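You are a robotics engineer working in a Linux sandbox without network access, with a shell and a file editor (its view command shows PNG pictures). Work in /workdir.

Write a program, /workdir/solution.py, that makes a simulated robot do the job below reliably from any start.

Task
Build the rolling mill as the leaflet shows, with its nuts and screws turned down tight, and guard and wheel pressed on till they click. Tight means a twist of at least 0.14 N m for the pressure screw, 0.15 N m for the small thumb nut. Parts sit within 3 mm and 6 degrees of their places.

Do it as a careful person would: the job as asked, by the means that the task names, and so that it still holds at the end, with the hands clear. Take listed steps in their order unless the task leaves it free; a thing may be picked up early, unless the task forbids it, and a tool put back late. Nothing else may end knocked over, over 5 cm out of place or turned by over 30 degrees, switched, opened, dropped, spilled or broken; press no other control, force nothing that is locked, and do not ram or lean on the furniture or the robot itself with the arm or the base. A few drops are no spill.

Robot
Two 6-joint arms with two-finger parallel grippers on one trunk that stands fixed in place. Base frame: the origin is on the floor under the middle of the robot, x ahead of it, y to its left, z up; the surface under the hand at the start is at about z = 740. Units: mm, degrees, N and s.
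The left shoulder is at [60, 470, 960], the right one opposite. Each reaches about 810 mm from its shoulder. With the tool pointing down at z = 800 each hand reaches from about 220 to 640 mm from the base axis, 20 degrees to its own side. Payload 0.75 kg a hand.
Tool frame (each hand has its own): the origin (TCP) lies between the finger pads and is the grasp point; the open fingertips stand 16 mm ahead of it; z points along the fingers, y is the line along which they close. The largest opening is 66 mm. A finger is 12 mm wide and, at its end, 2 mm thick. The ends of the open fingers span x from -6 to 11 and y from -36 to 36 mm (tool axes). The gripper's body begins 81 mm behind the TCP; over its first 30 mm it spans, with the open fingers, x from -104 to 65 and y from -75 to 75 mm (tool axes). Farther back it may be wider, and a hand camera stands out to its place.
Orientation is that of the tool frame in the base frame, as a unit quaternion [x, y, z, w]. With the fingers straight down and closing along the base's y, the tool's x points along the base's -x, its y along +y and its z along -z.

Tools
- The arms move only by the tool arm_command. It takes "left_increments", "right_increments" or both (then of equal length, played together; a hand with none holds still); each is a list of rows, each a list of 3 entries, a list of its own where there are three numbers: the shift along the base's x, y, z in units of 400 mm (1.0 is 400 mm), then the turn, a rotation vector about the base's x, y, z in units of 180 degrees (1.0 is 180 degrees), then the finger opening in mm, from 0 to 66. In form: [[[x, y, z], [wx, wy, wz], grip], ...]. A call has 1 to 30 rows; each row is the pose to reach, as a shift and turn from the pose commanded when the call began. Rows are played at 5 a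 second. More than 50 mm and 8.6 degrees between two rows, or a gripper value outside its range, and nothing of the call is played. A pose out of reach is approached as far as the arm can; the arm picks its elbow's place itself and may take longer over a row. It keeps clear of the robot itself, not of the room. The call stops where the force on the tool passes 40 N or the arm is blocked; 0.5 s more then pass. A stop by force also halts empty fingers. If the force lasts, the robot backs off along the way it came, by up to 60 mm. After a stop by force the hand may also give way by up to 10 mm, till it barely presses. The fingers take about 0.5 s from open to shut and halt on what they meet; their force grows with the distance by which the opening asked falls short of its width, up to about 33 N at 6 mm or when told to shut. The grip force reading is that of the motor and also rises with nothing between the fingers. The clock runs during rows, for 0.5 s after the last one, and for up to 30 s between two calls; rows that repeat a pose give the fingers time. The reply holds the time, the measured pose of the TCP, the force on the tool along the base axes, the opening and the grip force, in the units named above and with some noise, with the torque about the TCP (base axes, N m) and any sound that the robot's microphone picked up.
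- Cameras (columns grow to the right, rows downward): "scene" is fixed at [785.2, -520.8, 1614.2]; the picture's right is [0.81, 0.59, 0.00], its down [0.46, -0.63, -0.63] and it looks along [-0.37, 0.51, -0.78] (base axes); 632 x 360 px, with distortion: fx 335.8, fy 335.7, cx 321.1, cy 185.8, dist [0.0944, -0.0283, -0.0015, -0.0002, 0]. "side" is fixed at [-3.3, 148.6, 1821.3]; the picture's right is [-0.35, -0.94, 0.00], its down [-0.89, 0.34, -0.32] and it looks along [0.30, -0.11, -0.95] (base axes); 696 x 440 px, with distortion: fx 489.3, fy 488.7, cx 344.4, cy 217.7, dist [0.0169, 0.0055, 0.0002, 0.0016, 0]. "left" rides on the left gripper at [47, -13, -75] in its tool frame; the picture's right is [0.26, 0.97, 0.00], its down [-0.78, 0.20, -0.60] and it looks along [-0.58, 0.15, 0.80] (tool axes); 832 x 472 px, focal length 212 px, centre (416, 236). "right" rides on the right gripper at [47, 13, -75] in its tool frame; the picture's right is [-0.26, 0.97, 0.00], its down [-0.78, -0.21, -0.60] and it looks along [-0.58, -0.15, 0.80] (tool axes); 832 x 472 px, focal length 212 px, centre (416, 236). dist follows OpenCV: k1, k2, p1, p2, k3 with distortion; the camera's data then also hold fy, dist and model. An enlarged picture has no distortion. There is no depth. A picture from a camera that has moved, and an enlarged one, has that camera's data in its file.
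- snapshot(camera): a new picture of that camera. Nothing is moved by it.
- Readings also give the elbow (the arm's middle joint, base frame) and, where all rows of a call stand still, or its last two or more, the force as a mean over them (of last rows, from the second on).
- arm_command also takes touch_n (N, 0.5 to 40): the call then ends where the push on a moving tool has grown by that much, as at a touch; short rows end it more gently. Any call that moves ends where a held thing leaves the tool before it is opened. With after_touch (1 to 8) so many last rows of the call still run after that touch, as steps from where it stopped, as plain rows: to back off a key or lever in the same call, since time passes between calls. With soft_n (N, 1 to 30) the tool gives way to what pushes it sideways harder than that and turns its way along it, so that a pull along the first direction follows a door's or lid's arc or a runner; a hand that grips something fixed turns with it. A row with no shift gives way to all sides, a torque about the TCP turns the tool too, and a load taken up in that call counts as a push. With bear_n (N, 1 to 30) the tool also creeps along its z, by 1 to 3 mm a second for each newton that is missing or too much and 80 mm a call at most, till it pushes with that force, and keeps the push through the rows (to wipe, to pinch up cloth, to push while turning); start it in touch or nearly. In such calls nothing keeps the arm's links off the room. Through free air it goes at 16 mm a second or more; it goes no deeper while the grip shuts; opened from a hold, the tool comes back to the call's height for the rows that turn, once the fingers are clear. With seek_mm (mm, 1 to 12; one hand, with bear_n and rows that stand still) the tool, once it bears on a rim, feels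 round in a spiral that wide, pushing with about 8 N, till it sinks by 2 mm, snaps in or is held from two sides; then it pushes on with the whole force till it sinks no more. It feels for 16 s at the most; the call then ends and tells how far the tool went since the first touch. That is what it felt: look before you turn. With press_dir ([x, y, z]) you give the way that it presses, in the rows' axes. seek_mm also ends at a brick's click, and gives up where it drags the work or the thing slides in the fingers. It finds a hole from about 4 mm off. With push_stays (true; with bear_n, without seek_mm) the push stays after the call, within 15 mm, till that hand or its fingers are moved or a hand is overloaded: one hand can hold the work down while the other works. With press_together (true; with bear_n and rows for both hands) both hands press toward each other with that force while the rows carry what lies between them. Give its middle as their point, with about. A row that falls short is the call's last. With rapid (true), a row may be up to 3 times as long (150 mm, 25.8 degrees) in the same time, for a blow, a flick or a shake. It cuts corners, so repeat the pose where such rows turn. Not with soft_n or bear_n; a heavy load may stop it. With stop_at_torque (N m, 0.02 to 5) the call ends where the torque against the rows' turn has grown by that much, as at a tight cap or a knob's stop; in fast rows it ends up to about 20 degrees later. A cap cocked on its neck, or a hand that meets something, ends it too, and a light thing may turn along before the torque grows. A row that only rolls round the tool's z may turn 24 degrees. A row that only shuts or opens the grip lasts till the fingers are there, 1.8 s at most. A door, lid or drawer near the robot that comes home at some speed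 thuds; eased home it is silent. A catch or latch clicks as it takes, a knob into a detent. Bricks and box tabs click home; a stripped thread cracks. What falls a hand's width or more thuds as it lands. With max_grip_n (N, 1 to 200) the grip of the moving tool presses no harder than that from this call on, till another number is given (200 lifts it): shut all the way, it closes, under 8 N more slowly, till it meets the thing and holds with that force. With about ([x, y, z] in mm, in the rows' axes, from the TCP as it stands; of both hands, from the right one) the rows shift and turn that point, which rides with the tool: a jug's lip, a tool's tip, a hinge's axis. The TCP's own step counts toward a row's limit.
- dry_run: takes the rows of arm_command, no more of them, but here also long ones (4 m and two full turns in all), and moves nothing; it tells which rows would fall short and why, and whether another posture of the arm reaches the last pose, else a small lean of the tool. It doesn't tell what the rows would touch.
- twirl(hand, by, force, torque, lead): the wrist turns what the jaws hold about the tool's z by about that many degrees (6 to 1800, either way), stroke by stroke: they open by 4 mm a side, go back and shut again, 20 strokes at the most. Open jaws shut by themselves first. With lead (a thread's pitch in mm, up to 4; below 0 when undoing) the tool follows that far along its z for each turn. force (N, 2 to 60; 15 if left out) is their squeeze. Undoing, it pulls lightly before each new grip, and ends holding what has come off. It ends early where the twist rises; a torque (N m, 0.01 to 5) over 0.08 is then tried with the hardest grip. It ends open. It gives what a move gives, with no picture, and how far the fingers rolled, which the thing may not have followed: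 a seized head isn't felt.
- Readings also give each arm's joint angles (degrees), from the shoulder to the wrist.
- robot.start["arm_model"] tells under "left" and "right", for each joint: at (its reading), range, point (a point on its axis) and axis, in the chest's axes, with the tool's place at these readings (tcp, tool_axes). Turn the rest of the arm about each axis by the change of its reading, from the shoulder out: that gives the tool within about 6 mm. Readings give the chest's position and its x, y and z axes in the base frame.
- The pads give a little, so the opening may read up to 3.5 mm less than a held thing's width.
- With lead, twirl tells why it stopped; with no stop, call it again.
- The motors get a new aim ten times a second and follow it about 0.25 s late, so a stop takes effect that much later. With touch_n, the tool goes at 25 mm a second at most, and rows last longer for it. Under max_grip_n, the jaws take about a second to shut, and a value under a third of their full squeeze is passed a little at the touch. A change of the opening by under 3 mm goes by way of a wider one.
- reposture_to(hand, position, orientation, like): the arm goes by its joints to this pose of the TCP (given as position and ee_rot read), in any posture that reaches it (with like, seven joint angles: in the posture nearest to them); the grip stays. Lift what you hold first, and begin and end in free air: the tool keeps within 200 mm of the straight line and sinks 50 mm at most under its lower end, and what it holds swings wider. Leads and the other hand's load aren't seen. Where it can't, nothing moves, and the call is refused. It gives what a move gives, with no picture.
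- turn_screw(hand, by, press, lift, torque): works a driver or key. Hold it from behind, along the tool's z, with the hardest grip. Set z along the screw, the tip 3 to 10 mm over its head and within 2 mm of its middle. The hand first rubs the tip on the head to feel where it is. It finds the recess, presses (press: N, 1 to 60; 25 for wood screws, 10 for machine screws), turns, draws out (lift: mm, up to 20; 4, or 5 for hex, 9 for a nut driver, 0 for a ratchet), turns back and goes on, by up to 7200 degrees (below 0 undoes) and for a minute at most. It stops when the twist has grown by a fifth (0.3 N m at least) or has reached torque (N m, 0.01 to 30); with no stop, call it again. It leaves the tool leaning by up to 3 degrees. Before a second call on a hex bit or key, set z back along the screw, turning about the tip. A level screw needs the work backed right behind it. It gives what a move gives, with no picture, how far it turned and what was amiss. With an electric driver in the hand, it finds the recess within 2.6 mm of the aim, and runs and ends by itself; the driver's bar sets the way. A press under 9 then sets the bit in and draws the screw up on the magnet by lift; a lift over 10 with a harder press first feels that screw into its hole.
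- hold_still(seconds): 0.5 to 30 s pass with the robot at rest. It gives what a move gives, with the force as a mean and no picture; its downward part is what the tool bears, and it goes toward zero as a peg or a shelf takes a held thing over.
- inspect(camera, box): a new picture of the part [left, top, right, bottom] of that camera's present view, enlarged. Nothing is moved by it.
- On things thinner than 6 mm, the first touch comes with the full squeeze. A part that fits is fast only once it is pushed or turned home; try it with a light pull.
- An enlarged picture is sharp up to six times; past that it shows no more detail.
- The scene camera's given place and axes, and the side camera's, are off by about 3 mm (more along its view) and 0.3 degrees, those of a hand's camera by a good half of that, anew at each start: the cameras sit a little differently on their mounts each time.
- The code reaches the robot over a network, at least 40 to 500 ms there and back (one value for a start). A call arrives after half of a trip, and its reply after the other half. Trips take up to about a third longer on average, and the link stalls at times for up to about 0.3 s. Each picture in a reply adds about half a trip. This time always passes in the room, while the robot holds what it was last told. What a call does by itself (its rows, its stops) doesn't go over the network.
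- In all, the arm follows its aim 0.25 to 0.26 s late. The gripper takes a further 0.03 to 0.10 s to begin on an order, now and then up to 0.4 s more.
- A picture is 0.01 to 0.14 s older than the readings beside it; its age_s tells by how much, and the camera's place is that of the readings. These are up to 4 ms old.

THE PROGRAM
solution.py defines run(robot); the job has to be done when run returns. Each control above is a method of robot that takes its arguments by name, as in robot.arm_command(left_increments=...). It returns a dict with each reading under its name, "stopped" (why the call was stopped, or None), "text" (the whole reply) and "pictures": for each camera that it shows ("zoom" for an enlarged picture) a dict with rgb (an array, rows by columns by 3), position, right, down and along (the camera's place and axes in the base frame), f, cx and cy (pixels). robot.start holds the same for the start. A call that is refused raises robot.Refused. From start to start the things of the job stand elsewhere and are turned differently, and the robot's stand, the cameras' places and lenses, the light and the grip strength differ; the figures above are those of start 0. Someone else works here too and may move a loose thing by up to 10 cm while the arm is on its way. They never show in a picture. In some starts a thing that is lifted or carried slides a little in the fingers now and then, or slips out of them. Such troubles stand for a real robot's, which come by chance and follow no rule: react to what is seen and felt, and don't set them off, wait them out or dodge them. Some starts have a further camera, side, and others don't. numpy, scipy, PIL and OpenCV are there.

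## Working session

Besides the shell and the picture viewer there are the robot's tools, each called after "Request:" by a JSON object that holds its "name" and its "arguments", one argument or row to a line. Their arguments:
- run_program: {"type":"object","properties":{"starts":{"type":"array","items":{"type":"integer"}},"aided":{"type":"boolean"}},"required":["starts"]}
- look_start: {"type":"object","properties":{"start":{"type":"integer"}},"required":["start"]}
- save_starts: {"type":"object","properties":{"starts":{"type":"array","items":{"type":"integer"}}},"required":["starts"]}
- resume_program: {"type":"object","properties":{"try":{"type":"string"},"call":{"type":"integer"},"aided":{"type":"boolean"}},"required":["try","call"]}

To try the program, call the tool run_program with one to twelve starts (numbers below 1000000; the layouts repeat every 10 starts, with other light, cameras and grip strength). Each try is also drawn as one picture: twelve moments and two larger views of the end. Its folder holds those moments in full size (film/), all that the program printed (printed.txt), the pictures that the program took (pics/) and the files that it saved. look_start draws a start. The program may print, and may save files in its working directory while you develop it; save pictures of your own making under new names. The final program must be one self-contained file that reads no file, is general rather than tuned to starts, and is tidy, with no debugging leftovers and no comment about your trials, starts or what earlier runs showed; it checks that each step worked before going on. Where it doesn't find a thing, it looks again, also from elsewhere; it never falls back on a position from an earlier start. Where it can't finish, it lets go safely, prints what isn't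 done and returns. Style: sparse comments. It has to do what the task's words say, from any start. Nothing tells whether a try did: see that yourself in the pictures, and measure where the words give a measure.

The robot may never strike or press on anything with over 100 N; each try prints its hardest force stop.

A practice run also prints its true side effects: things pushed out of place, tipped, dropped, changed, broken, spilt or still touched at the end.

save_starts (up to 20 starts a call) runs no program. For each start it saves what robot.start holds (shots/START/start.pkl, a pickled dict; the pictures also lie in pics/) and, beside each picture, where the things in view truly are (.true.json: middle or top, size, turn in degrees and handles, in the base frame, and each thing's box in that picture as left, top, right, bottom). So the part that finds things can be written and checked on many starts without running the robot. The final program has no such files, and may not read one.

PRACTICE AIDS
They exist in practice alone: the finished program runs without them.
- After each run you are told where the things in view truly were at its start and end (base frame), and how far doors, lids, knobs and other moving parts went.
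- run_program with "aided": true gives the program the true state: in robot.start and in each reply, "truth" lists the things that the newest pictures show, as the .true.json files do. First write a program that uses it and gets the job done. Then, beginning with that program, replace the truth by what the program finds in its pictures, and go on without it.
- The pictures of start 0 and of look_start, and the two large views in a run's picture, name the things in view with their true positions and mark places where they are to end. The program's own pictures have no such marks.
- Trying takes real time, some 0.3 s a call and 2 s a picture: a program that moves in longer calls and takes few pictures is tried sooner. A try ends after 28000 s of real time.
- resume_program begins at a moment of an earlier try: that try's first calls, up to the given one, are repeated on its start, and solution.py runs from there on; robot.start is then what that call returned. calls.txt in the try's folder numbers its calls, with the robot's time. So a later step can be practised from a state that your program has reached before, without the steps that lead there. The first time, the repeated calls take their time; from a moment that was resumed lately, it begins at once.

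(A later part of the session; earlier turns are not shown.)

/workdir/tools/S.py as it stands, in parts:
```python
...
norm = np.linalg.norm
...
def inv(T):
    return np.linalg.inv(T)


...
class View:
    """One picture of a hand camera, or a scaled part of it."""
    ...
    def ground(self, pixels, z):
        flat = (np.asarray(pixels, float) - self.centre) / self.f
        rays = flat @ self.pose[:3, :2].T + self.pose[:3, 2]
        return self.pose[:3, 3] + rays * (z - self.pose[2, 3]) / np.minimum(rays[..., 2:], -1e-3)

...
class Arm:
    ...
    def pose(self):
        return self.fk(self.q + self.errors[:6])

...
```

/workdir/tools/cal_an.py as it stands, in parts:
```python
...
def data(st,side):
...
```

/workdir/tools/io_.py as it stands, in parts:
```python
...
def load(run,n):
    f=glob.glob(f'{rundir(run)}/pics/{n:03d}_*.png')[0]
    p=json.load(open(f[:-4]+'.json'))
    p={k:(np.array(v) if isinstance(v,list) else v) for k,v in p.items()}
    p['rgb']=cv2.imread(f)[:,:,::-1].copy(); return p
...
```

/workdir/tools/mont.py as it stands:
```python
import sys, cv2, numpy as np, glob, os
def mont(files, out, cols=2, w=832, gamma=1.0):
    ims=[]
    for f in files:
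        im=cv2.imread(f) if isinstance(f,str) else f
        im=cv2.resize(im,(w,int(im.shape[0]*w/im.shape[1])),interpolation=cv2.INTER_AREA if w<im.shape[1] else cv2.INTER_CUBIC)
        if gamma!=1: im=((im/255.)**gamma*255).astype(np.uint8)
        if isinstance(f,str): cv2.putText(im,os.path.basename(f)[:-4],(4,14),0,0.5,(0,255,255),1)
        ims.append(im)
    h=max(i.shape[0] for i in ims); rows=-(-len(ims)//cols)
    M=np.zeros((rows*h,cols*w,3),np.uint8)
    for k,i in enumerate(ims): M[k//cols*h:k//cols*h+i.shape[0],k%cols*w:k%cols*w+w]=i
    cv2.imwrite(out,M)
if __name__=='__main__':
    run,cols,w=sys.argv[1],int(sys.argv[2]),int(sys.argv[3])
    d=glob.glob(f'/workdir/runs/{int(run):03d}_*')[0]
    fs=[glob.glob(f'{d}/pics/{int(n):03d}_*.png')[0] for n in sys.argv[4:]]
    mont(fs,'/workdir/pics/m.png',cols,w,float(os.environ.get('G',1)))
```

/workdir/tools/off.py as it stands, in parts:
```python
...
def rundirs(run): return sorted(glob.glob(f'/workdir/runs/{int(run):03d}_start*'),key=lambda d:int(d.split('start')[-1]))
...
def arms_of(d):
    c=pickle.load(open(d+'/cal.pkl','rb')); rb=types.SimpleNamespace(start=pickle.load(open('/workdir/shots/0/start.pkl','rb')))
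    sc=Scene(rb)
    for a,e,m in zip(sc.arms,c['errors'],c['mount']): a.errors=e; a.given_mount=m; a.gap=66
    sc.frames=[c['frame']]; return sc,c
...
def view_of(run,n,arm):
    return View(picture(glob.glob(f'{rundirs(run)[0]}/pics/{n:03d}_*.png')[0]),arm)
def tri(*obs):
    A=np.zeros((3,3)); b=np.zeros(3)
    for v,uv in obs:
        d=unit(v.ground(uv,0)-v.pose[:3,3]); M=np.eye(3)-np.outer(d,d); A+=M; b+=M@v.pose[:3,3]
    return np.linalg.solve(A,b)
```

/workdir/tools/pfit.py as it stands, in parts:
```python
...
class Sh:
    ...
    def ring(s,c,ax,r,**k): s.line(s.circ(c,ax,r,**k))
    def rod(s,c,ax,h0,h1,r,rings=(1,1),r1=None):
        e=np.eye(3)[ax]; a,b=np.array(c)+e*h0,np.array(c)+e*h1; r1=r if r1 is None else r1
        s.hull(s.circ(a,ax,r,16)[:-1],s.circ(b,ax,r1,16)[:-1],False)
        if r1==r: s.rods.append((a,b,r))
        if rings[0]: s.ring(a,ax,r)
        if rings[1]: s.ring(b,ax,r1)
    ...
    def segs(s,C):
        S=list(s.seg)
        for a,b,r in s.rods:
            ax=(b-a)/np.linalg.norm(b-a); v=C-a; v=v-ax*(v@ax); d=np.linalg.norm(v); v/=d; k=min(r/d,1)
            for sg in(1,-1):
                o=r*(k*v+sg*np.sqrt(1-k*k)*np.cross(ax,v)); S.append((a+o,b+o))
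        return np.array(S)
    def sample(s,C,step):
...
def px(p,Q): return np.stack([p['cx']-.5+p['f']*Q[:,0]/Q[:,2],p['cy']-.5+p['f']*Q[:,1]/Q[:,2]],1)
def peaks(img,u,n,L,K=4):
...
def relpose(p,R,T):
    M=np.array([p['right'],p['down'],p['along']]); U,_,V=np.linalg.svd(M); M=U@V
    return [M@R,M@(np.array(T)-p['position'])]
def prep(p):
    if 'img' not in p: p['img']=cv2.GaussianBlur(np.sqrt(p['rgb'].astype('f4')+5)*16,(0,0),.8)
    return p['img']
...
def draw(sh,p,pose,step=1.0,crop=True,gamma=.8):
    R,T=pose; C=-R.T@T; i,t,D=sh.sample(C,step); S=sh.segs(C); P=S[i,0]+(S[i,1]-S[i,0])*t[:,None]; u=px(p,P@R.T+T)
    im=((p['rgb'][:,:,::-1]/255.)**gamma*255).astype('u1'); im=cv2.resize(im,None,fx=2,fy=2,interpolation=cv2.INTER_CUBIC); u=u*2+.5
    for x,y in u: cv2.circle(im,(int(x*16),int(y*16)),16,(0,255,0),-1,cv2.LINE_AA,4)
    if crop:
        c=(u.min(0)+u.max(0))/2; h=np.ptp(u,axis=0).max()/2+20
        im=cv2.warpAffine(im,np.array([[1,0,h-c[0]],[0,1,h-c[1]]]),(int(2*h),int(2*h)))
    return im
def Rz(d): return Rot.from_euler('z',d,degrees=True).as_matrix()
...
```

View /workdir/pics/m.png

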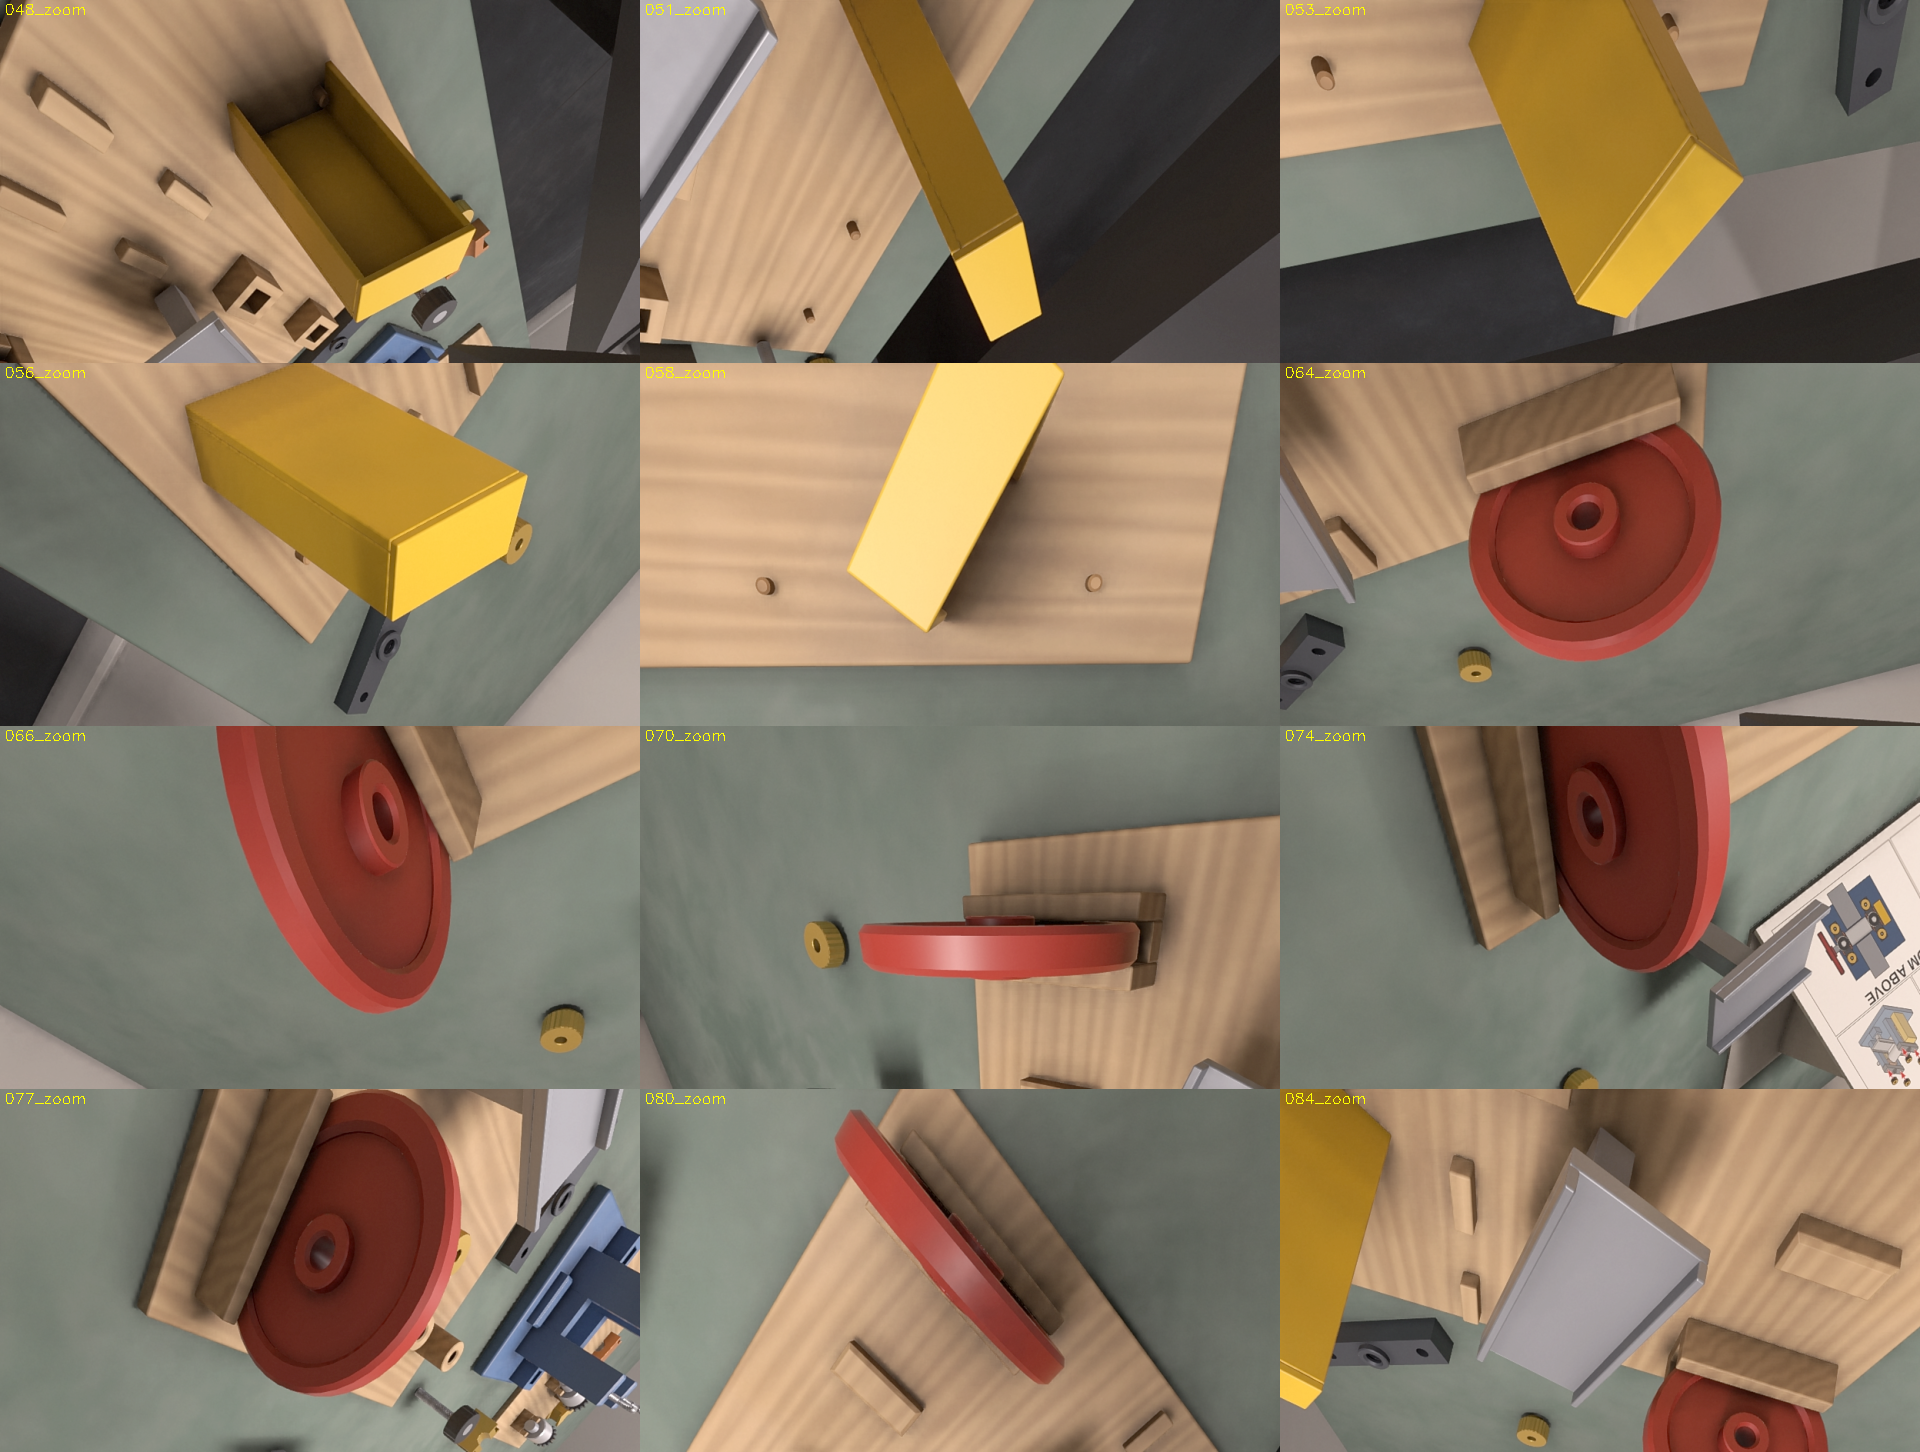

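```bash
cd /workdir && cat tools/io_.py tools/fit_a.py; cat >> tools/pfit.py <<'EOF'
def shared(make,par,free,views,R,T,sched,step=1.0,prior=3.0,slop=.3,level=False):
    """one world pose for all views; each view may shift by slop mm"""
    par=dict(par); p0=dict(par); nf=len(free); T=np.array(T,float); sl=np.zeros((len(views),3))
    for L,sig,usepar in sched:
        sh=make(**par); alt=[make(**{**par,k:par[k]+.01}) for k in free] if usepar else []; data=[]
        for v,p in enumerate(views):
            Rc,Tc=relpose(p,R,T+sl[v]); M=Rc@R.T
            C=-Rc.T@Tc; i,t,D=sh.sample(C,step); pt=lambda s:(lambda S:S[i,0]+(S[i,1]-S[i,0])*t[:,None])(s.segs(C))
            P=pt(sh); Q=P@Rc.T+Tc; u=px(p,Q); d=px(p,(P+D*.1)@Rc.T+Tc)-u; d/=np.linalg.norm(d,axis=1)[:,None]+1e-9; n=np.c_[d[:,1],-d[:,0]]
            H,W=p['rgb'].shape[:2]; ok=(u[:,0]>3)&(u[:,0]<W-4)&(u[:,1]>3)&(u[:,1]<H-4)
            g=(p['f']/Q[:,2:]*np.c_[n,-(n*Q[:,:2]).sum(1)/Q[:,2]])@M
            J=np.zeros((len(P),nf+6+3*len(views))); J[:,nf:nf+3]=np.cross(P@R.T,g)/50; J[:,nf+3:nf+6]=g; J[:,nf+6+3*v:nf+9+3*v]=g
            for j,a in enumerate(alt): J[:,j]=(g*((pt(a)-P)@R.T)).sum(1)/.01
            data.append((J[ok],*peaks(prep(p),u[ok],n[ok],L)))
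        J,off,st=[np.concatenate(x) for x in zip(*data)]; x=np.zeros(J.shape[1]); st=st**2/(st**2+36)
        for s in np.geomspace(max(L/2,sig),sig,8):
            r=off-(J@x)[:,None]; w=st*np.exp(-r*r/2/s/s); w/=w.sum(1,keepdims=True)+.2
            W=w.sum(1); lam=np.r_[np.full(nf,1/prior**2),[1e5*level+.02]*2,np.full(4,.02),np.full(3*len(views),3/slop**2)]*s*s*4
            A=J.T@(J*W[:,None])+np.diag(lam); b=J.T@(w*off).sum(1)
            if nf: b[:nf]+=lam[:nf]*[(p0[k]-par[k])*usepar for k in free]
            b[nf+6:]-=lam[nf+6:]*sl.ravel(); x=np.linalg.solve(A,b)
        for j,k in enumerate(free): par[k]+=x[j]
        R=Rot.from_rotvec(x[nf:nf+3]/50).as_matrix()@R; T=T+x[nf+3:nf+6]; sl+=x[nf+6:].reshape(-1,3)
    sd=np.sqrt(np.diag(np.linalg.inv(A)))[:nf]
    print(' '.join(f'{k}={par[k]:.2f}'+('?' if s>.3 else '') for k,s in zip(free,sd)),'inl',round(W.mean(),2),'rms',round(np.sqrt((w*r*r).sum()/w.sum()),2),'T',T.round(1),Rot.from_matrix(R).as_euler('xyz',degrees=True).round(1),'slop',np.abs(sl).max().round(2))
    return par,R,T,[relpose(p,R,T+s) for p,s in zip(views,sl)]
EOF
cat > tools/t6.py <<'EOF'
from off import *
sc,c=arms_of(rundirs(9)[0]); R=sc.arms[1]
V={n:view_of(9,n,R) for n in (48,51,53,56,58,64,66,70,74,77,80)}
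k=832/640
def q(n,x,y): return (V[n],np.array([x%640,y%363])*k)
print('roof',tri(q(56,394,620),q(58,927,631)), tri(q(56,394,620),q(58,848,570)),tri(q(56,391,546),q(58,848,570)),tri(q(56,391,546),q(58,927,631)))
for a in (q(58,848,570),q(58,927,631),q(58,1062,375)): print(a[0].ground(a[1],849))
for a in (q(48,229,103),q(48,329,62),q(56,186,406),q(56,203,480)): print(a[0].ground(a[1],749))
print('hub',tri(q(64,1585,516),q(66,385,814)),tri(q(74,1591,818),q(77,322,1252)))
EOF
python3 tools/t6.py; G=0.55 python3 tools/mont.py 9 2 900 48 53
```

```text
import json, glob, cv2, numpy as np
def rundir(run): return glob.glob(f'/workdir/runs/{int(run):03d}_*')[0]
def load(run,n):
    f=glob.glob(f'{rundir(run)}/pics/{n:03d}_*.png')[0]
    p=json.load(open(f[:-4]+'.json'))
    p={k:(np.array(v) if isinstance(v,list) else v) for k,v in p.items()}
    p['rgb']=cv2.imread(f)[:,:,::-1].copy(); return p
def back(p,uv,z):
    d=p['along']+p['right']*(uv[0]-p['cx'])/p['f']+p['down']*(uv[1]-p['cy'])/p['f']
    return p['position']+d*(z-p['position'][2])/d[2]
from pfit import *; from mont import mont; import sys
def bearing(w,l,h,iw,il,r,d,two=False):
    s=Sh(); g=np.sqrt(max(r*r-(r-d)**2,1)); z0=d if two else 0
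    for a in(1,-1):
        s.box(-w,w,a*g,a*il,0,h)
        for b in(1,-1): s.box(b*iw,b*w,a*il,a*l,0,h)
        A=np.degrees(np.arccos((r-d)/r))
        s.ring((a*w,0,h+r-d),0,r,n=10,a0=270-A,a1=270+A)
        if two: s.ring((a*w,0,d-r),0,r,n=10,a0=90-A,a1=90+A)
        else: s.line([(a*w,-g,0),(a*w,g,0)])
    s.box(-w,w,-g,g,z0,h-d,edges=False)
    for a in (1,-1): s.box(-w,w,a*g*.75,a*g,d*.4 if two else 0,h-d*.4,edges=False)
    return s
def roller(b,br,jr,g0,g1,gr,e,e2,er,long=True):
    s=Sh(); o=(0,0,0); s.rod(o,0,-b,b,br); s.rod(o,0,-g0,-b,jr); s.rod(o,0,b,e,jr); s.rod(o,0,-g1,-g0,gr)
    if long: s.rod(o,0,e,e2,er)
    return s
def yoke(w,l,h,hy,hr,br,bh,tr,cr):
    s=Sh(); s.box(-w,w,-l,l,0,h); s.rod((0,0,0),2,h,bh,br); s.ring((0,0,bh),2,tr); s.ring((0,0,bh),2,cr)
    for a in(1,-1): s.ring((0,a*hy,h),2,hr,n=16)
    return s
def table(w,l,top,z0,z1,iw,px_,py,po):
    s=Sh(); s.box(-w,w,-l,l,z0,z1); s.box(-px_,px_,po-py,po+py,0,z0)
    for a in(1,-1): s.box(a*iw,a*w,-l,l,z1,top)
    return s
def screw(r,k0,top,sr,cr):
    s=Sh(); o=(0,0,0); s.rod(o,2,k0,top,r); s.rod(o,2,0,k0,sr,(1,0)); s.ring((0,0,top),2,cr); return s
def nut(r,r2,k0,top,cr,hr):
    s=Sh(); o=(0,0,0); s.rod(o,2,k0,top-1,r,(1,0)); s.rod(o,2,top-1,top,r2,(0,1)); s.rod(o,2,0,k0,cr); s.ring((0,0,top),2,hr); return s
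def run(make,par,fixed,ns,R,T,name,rng=90,run_=5):
    V=[load(run_,n) for n in ns]
    poses=[shift_search(make(**par),p,relpose(p,R,T),rng,1,(-4,-2,0,2,4)) for p in V]
    print(name,end=' '); fit(make,par,[],V,poses,[(24,6,0),(16,4,0),(10,3,0)],.7)
    par=fit(make,par,[k for k in par if k not in fixed],V,poses,[(16,4,1),(12,3,1),(8,2,1),(6,1.2,1),(4,.8,1),(4,.7,1)],.5)
    for n,p,po in zip(ns,V,poses): print('  ',n,*camerr(p,po,R,T),end='')
    print()
    return [draw(make(**par),p,po,.8) for p,po in zip(V,poses)]
if __name__=='__main__':
    ims=[]
    ims+=run(bearing,dict(w=12.5,l=21,h=16,iw=9,il=15.3,r=7.3,d=6),['l'],[35,41,47],Rz(89),[308,93,740],'half')
    ims+=run(lambda **k:bearing(two=True,**k),dict(w=12.5,l=21,h=33,iw=9,il=15.3,r=7.3,d=6),['l'],[53,59,65],Rz(-56),[334,489,740],'double')
    ims+=run(roller,dict(b=30,br=16,jr=7,g0=62,g1=74,gr=18,e=70,e2=87,er=5.5),['br'],[89,95,101],Rz(-90),[509,316,773],'long')
    ims+=run(lambda **k:roller(long=False,**k),dict(b=30,br=16,jr=7,g0=62,g1=74,gr=18,e=60,e2=87,er=5.5),['br','e2','er'],[89,95,101],Rz(-90),[572,317,773],'short')
    ims+=run(yoke,dict(w=10,l=46,h=14,hy=34,hr=3.7,br=8.5,bh=18,tr=4.2,cr=5.2),['l'],[119,124,131],Rz(-90),[440,-267,757],'yoke')
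    ims+=run(table,dict(w=22,l=40,top=66,z0=56,z1=61,iw=19,px_=7,py=7,po=0),['l','top'],[136,142,148],Rz(33),[438,-407,740],'table')
    ims+=run(screw,dict(r=15,k0=46,top=61,sr=4,cr=6),['r','top'],[153,159,164],Rz(0),[313,-259,740],'screw')
    ims+=run(nut,dict(r=11,r2=10.5,k0=5,top=15,cr=7,hr=3.2),['r2','top'],[170,176,181],Rz(0),[382,-188,749],'nut')
    mont(ims,'../pics/m.png',6,320)
roof [ 294.67 -295.19  849.45] [ 298.72 -281.33  859.01] [ 305.08 -278.41  847.32] [ 301.12 -292.18  837.92]
[ 305.34 -278.61  849.  ]
[ 294.35 -295.23  849.  ]
[ 334.43 -321.79  849.  ]
[ 332.81 -323.25  749.  ]
[ 294.11 -297.08  749.  ]
[ 304.73 -278.37  749.  ]
[ 293.78 -294.67  749.  ]
hub [ 513.8  -348.07  795.95] [ 513.44 -364.89  793.95]
```

View /workdir/pics/m.png

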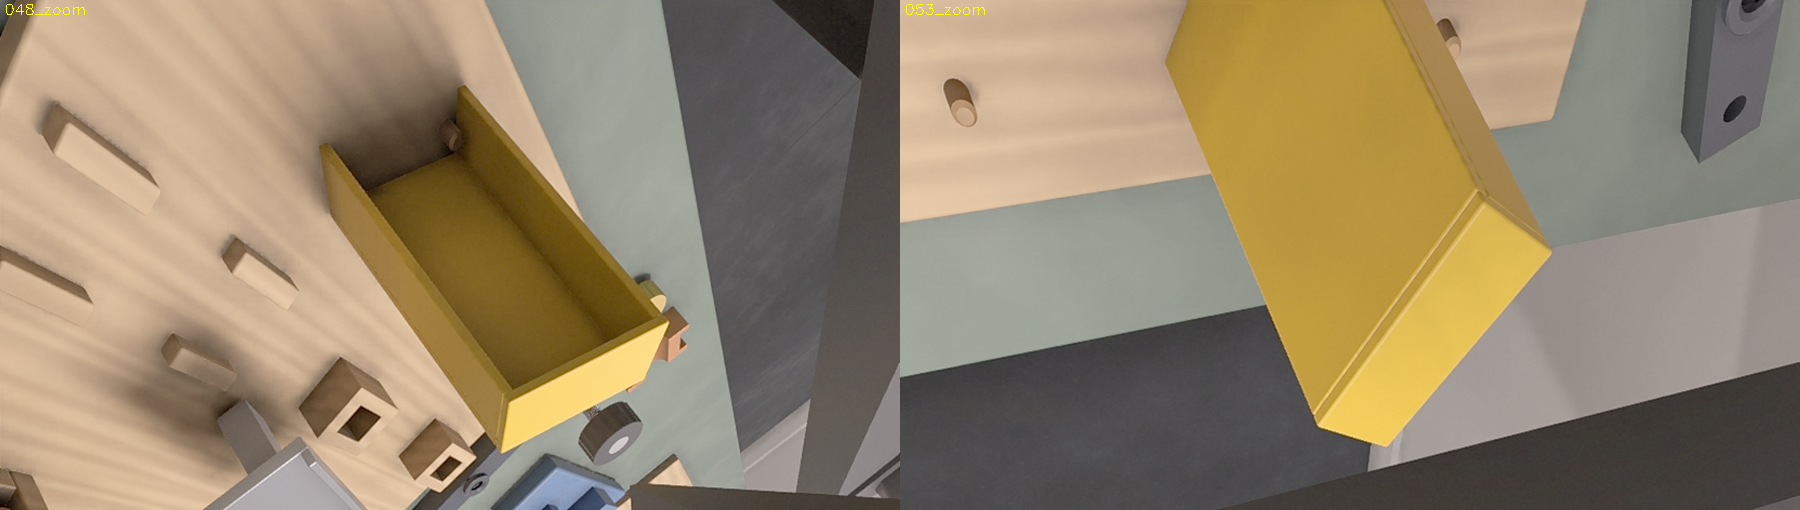

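```bash
cd /workdir && cat > tools/fit_c.py <<'EOF'
import off, numpy as np
from pfit import *; from mont import mont
from fit_b import guard
from fit_a import table, screw, nut
sc,c=off.arms_of(off.rundirs(9)[0])
def cal(n,arm=1):
    p=load(9,n); v=off.View(p,sc.arms[arm]); p['position']=v.pose[:3,3]; p['right'],p['down'],p['along']=v.pose[:3,:3].T; return p
def wheel(r,rw,ch,cr,ri,web,hr,h0,h1,b0,b1):
    s=Sh(); o=(0,0,0); s.rod(o,0,-rw+ch,rw-ch,r); s.rod(o,0,-web,web,r-cr,(0,0)); s.rod(o,0,-h0,h1,hr)
    for a in(1,-1): s.ring((a*rw,0,0),0,r-cr); s.ring((a*rw,0,0),0,ri); s.ring((a*web,0,0),0,hr)
    s.ring((-h0,0,0),0,b0); s.ring((h1,0,0),0,b1)
    return s
def run(make,par,fixed,ns,R,T,name,arm=1,level=False):
    V=[cal(n,arm) for n in ns]; print(name)
    _,R,T,_=shared(make,par,[],V,R,T,[(40,10,0),(24,6,0),(16,4,0)],.7,level=level)
    par,R,T,poses=shared(make,par,[k for k in par if k not in fixed],V,R,T,[(16,4,1),(12,3,1),(8,2,1),(6,1.2,1),(4,.8,1),(4,.7,1)],.5,level=level)
    return [draw(make(**par),p,po,1.2,gamma=.6) for p,po in zip(V,poses)]
if __name__=='__main__':
    ims=run(guard,dict(d=20,w=24,h=100,t=2.5,tb=2.5,tr=2.5),[],[48,51,53,56,58],Rz(-124),[313.5,-310,749],'guard')
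    ims+=run(wheel,dict(r=45,rw=6,ch=1.5,cr=1.5,ri=37,web=4,hr=10,h0=10,h1=7,b0=5.5,b1=5.2),[],[64,66,70,74,77,80],Rz(-90),[513.6,-358,795],'wheel')
    mont(ims,'../pics/m.png',4,480)
EOF
python3 tools/fit_c.py
```

```text
guard
 inl 0.84 rms 2.87 T [ 313.3 -308.5  748.8] [  -0.7   -0.  -123.6] slop 0.42
d=20.43 w=24.45 h=100.88 t=2.82 tb=3.06 tr=2.83 inl 0.7 rms 0.6 T [ 313.7 -309.2  748. ] [  -0.3   -0.1 -123.6] slop 0.54
wheel
 inl 0.78 rms 3.92 T [ 513.8 -357.4  798.1] [  0.5   0.  -89.1] slop 0.41
r=46.09 rw=6.07 ch=-0.02 cr=0.00 ri=37.64 web=4.00? hr=12.09 h0=9.85 h1=7.39 b0=6.87 b1=10.34 inl 0.51 rms 0.66 T [ 514.5 -357.7  794.8] [ -0.3  -0.  -89.5] slop 1.03
```

View /workdir/pics/m.png

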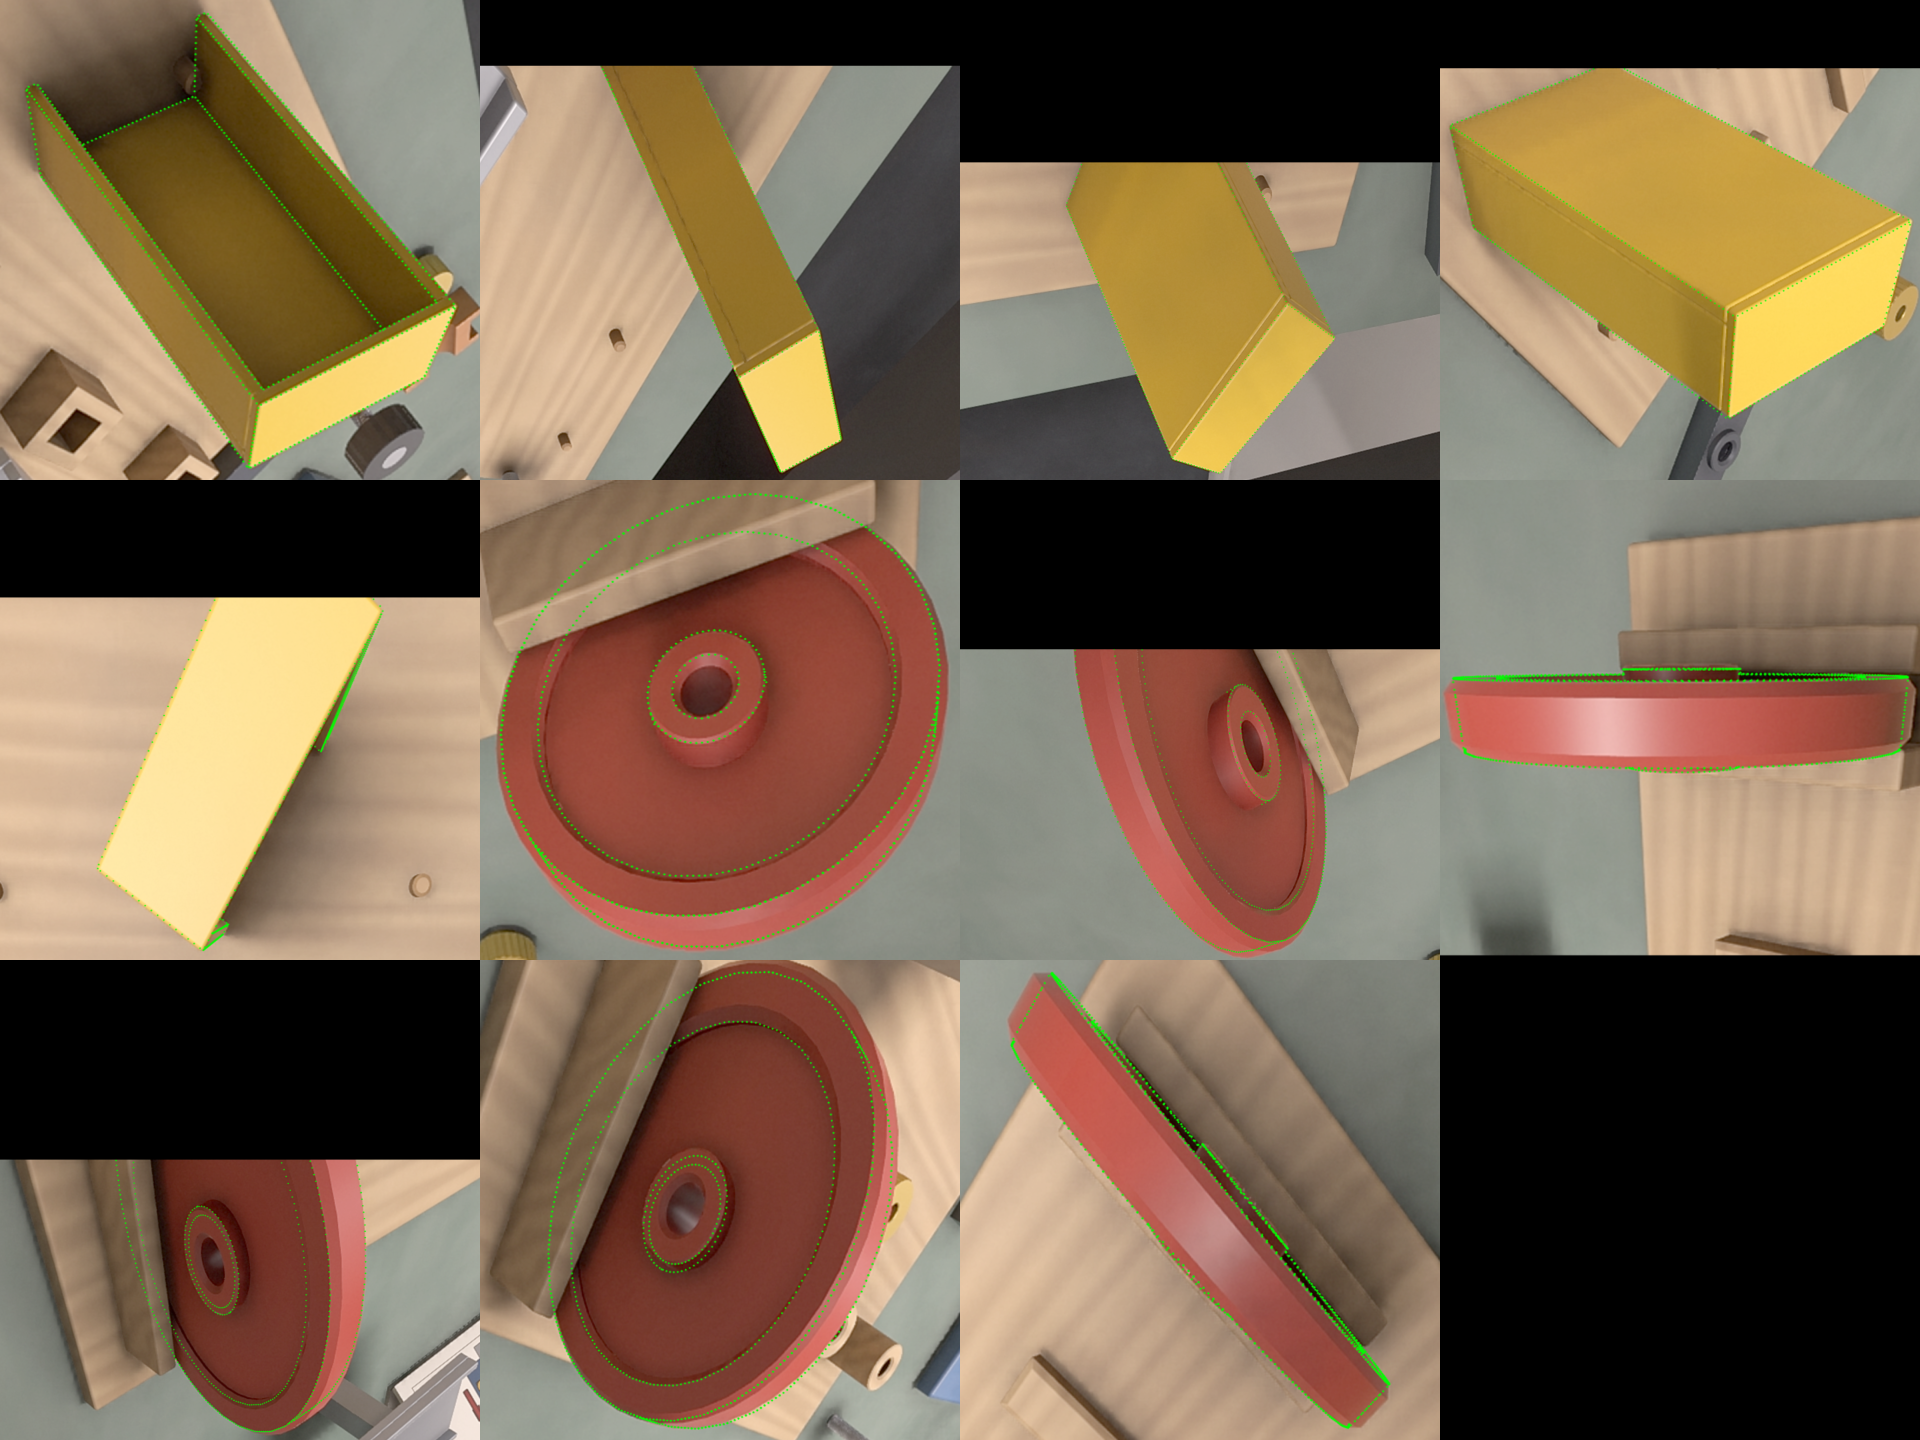

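```bash
cd /workdir && cat > tools/t7.py <<'EOF'
from fit_c import *
def wheel(r,rw,ch,cr,ri,ri2,web,hr,h0,h1,b0,b1):
    s=Sh(); o=(0,0,0); s.rod(o,0,-rw+ch,rw-ch,r,rings=(0,0)); s.rod(o,0,-h0,h1,hr)
    s.sol[0]=s.sol[0].copy(); s.sol[0][:2,3]=web
    for a in(1,-1): s.ring((a*rw,0,0),0,r-cr); s.ring((a*rw,0,0),0,ri); s.ring((a*web,0,0),0,hr); s.ring((a*(rw-ch),0,0),0,r);  s.ring((a*web,0,0),0,ri2)
    s.ring((-h0,0,0),0,b0); s.ring((h1,0,0),0,b1)
    return s
V=[cal(n) for n in [64,66,70,74,77,80]]
par=dict(r=48,rw=6,ch=2,cr=2,ri=39,ri2=38,web=2,hr=12,h0=9.85,h1=7,b0=6.8,b1=6)
par,R,T,poses=shared(wheel,par,list(par),V,Rz(-89.5),[514.5,-357.7,794.8],[(10,2.5,1),(8,2,1),(6,1.2,1),(4,.8,1),(4,.7,1)],.5)
ims=[draw(wheel(**par),p,po,1.5,gamma=.6) for p,po in zip(V,poses)]
import glob
ims=[ims[0],ims[2],ims[4]]
mont(ims,'../pics/m2.png',3,560)
EOF
python3 tools/t7.py;  G=0.75 python3 tools/mont.py 9 4 480 88 92 94 97 100 104 107 111 113 116 118 121 124 127 131 160; python3 -c "
import cv2,numpy as np
a=cv2.imread('/workdir/pics/m.png');b=cv2.imread('/workdir/pics/m2.png');b=np.pad(b,((0,0),(0,a.shape[1]-b.shape[1]),(0,0)));cv2.imwrite('/workdir/pics/m.png',np.r_[b,a])"
```

```text
r=48.10 rw=6.08 ch=2.05 cr=2.01 ri=39.06 ri2=36.80 web=3.40 hr=12.13 h0=9.88 h1=7.30 b0=6.85 b1=5.20 inl 0.58 rms 0.58 T [ 514.2 -357.7  794.7] [ -0.3  -0.2 -89.5] slop 0.79
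```

View /workdir/pics/m.png

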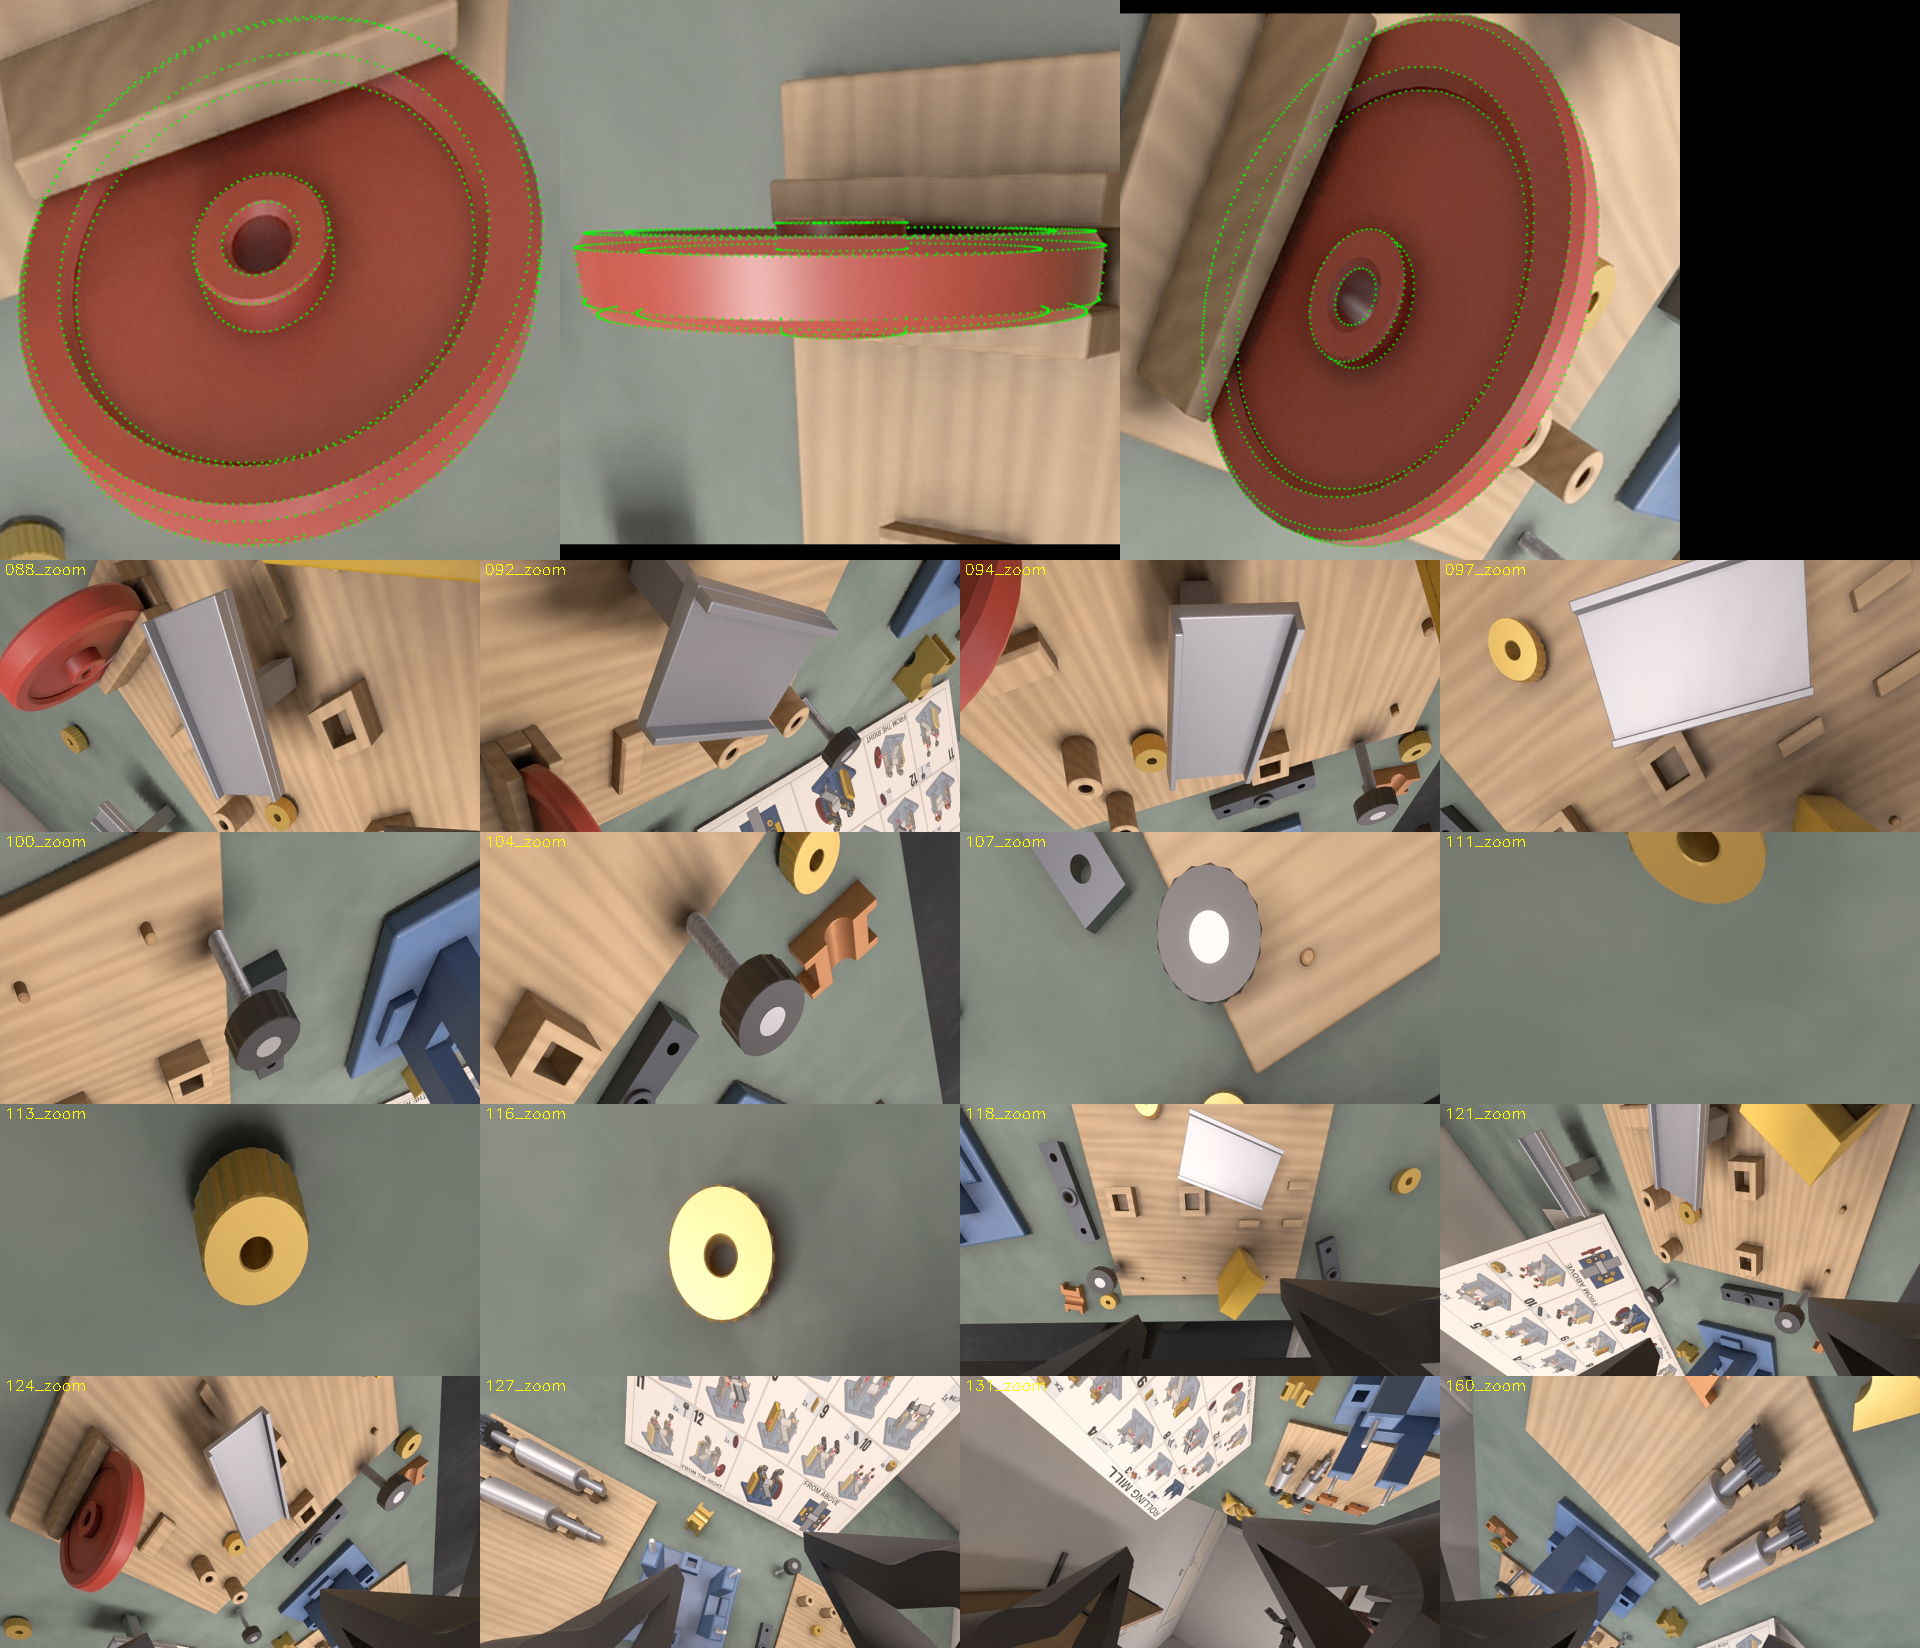

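```bash
cd /workdir && G=0.75 python3 tools/mont.py 9 3 600 135 138 140 144 147 151 153 155 158
```

```text
(no output)
```

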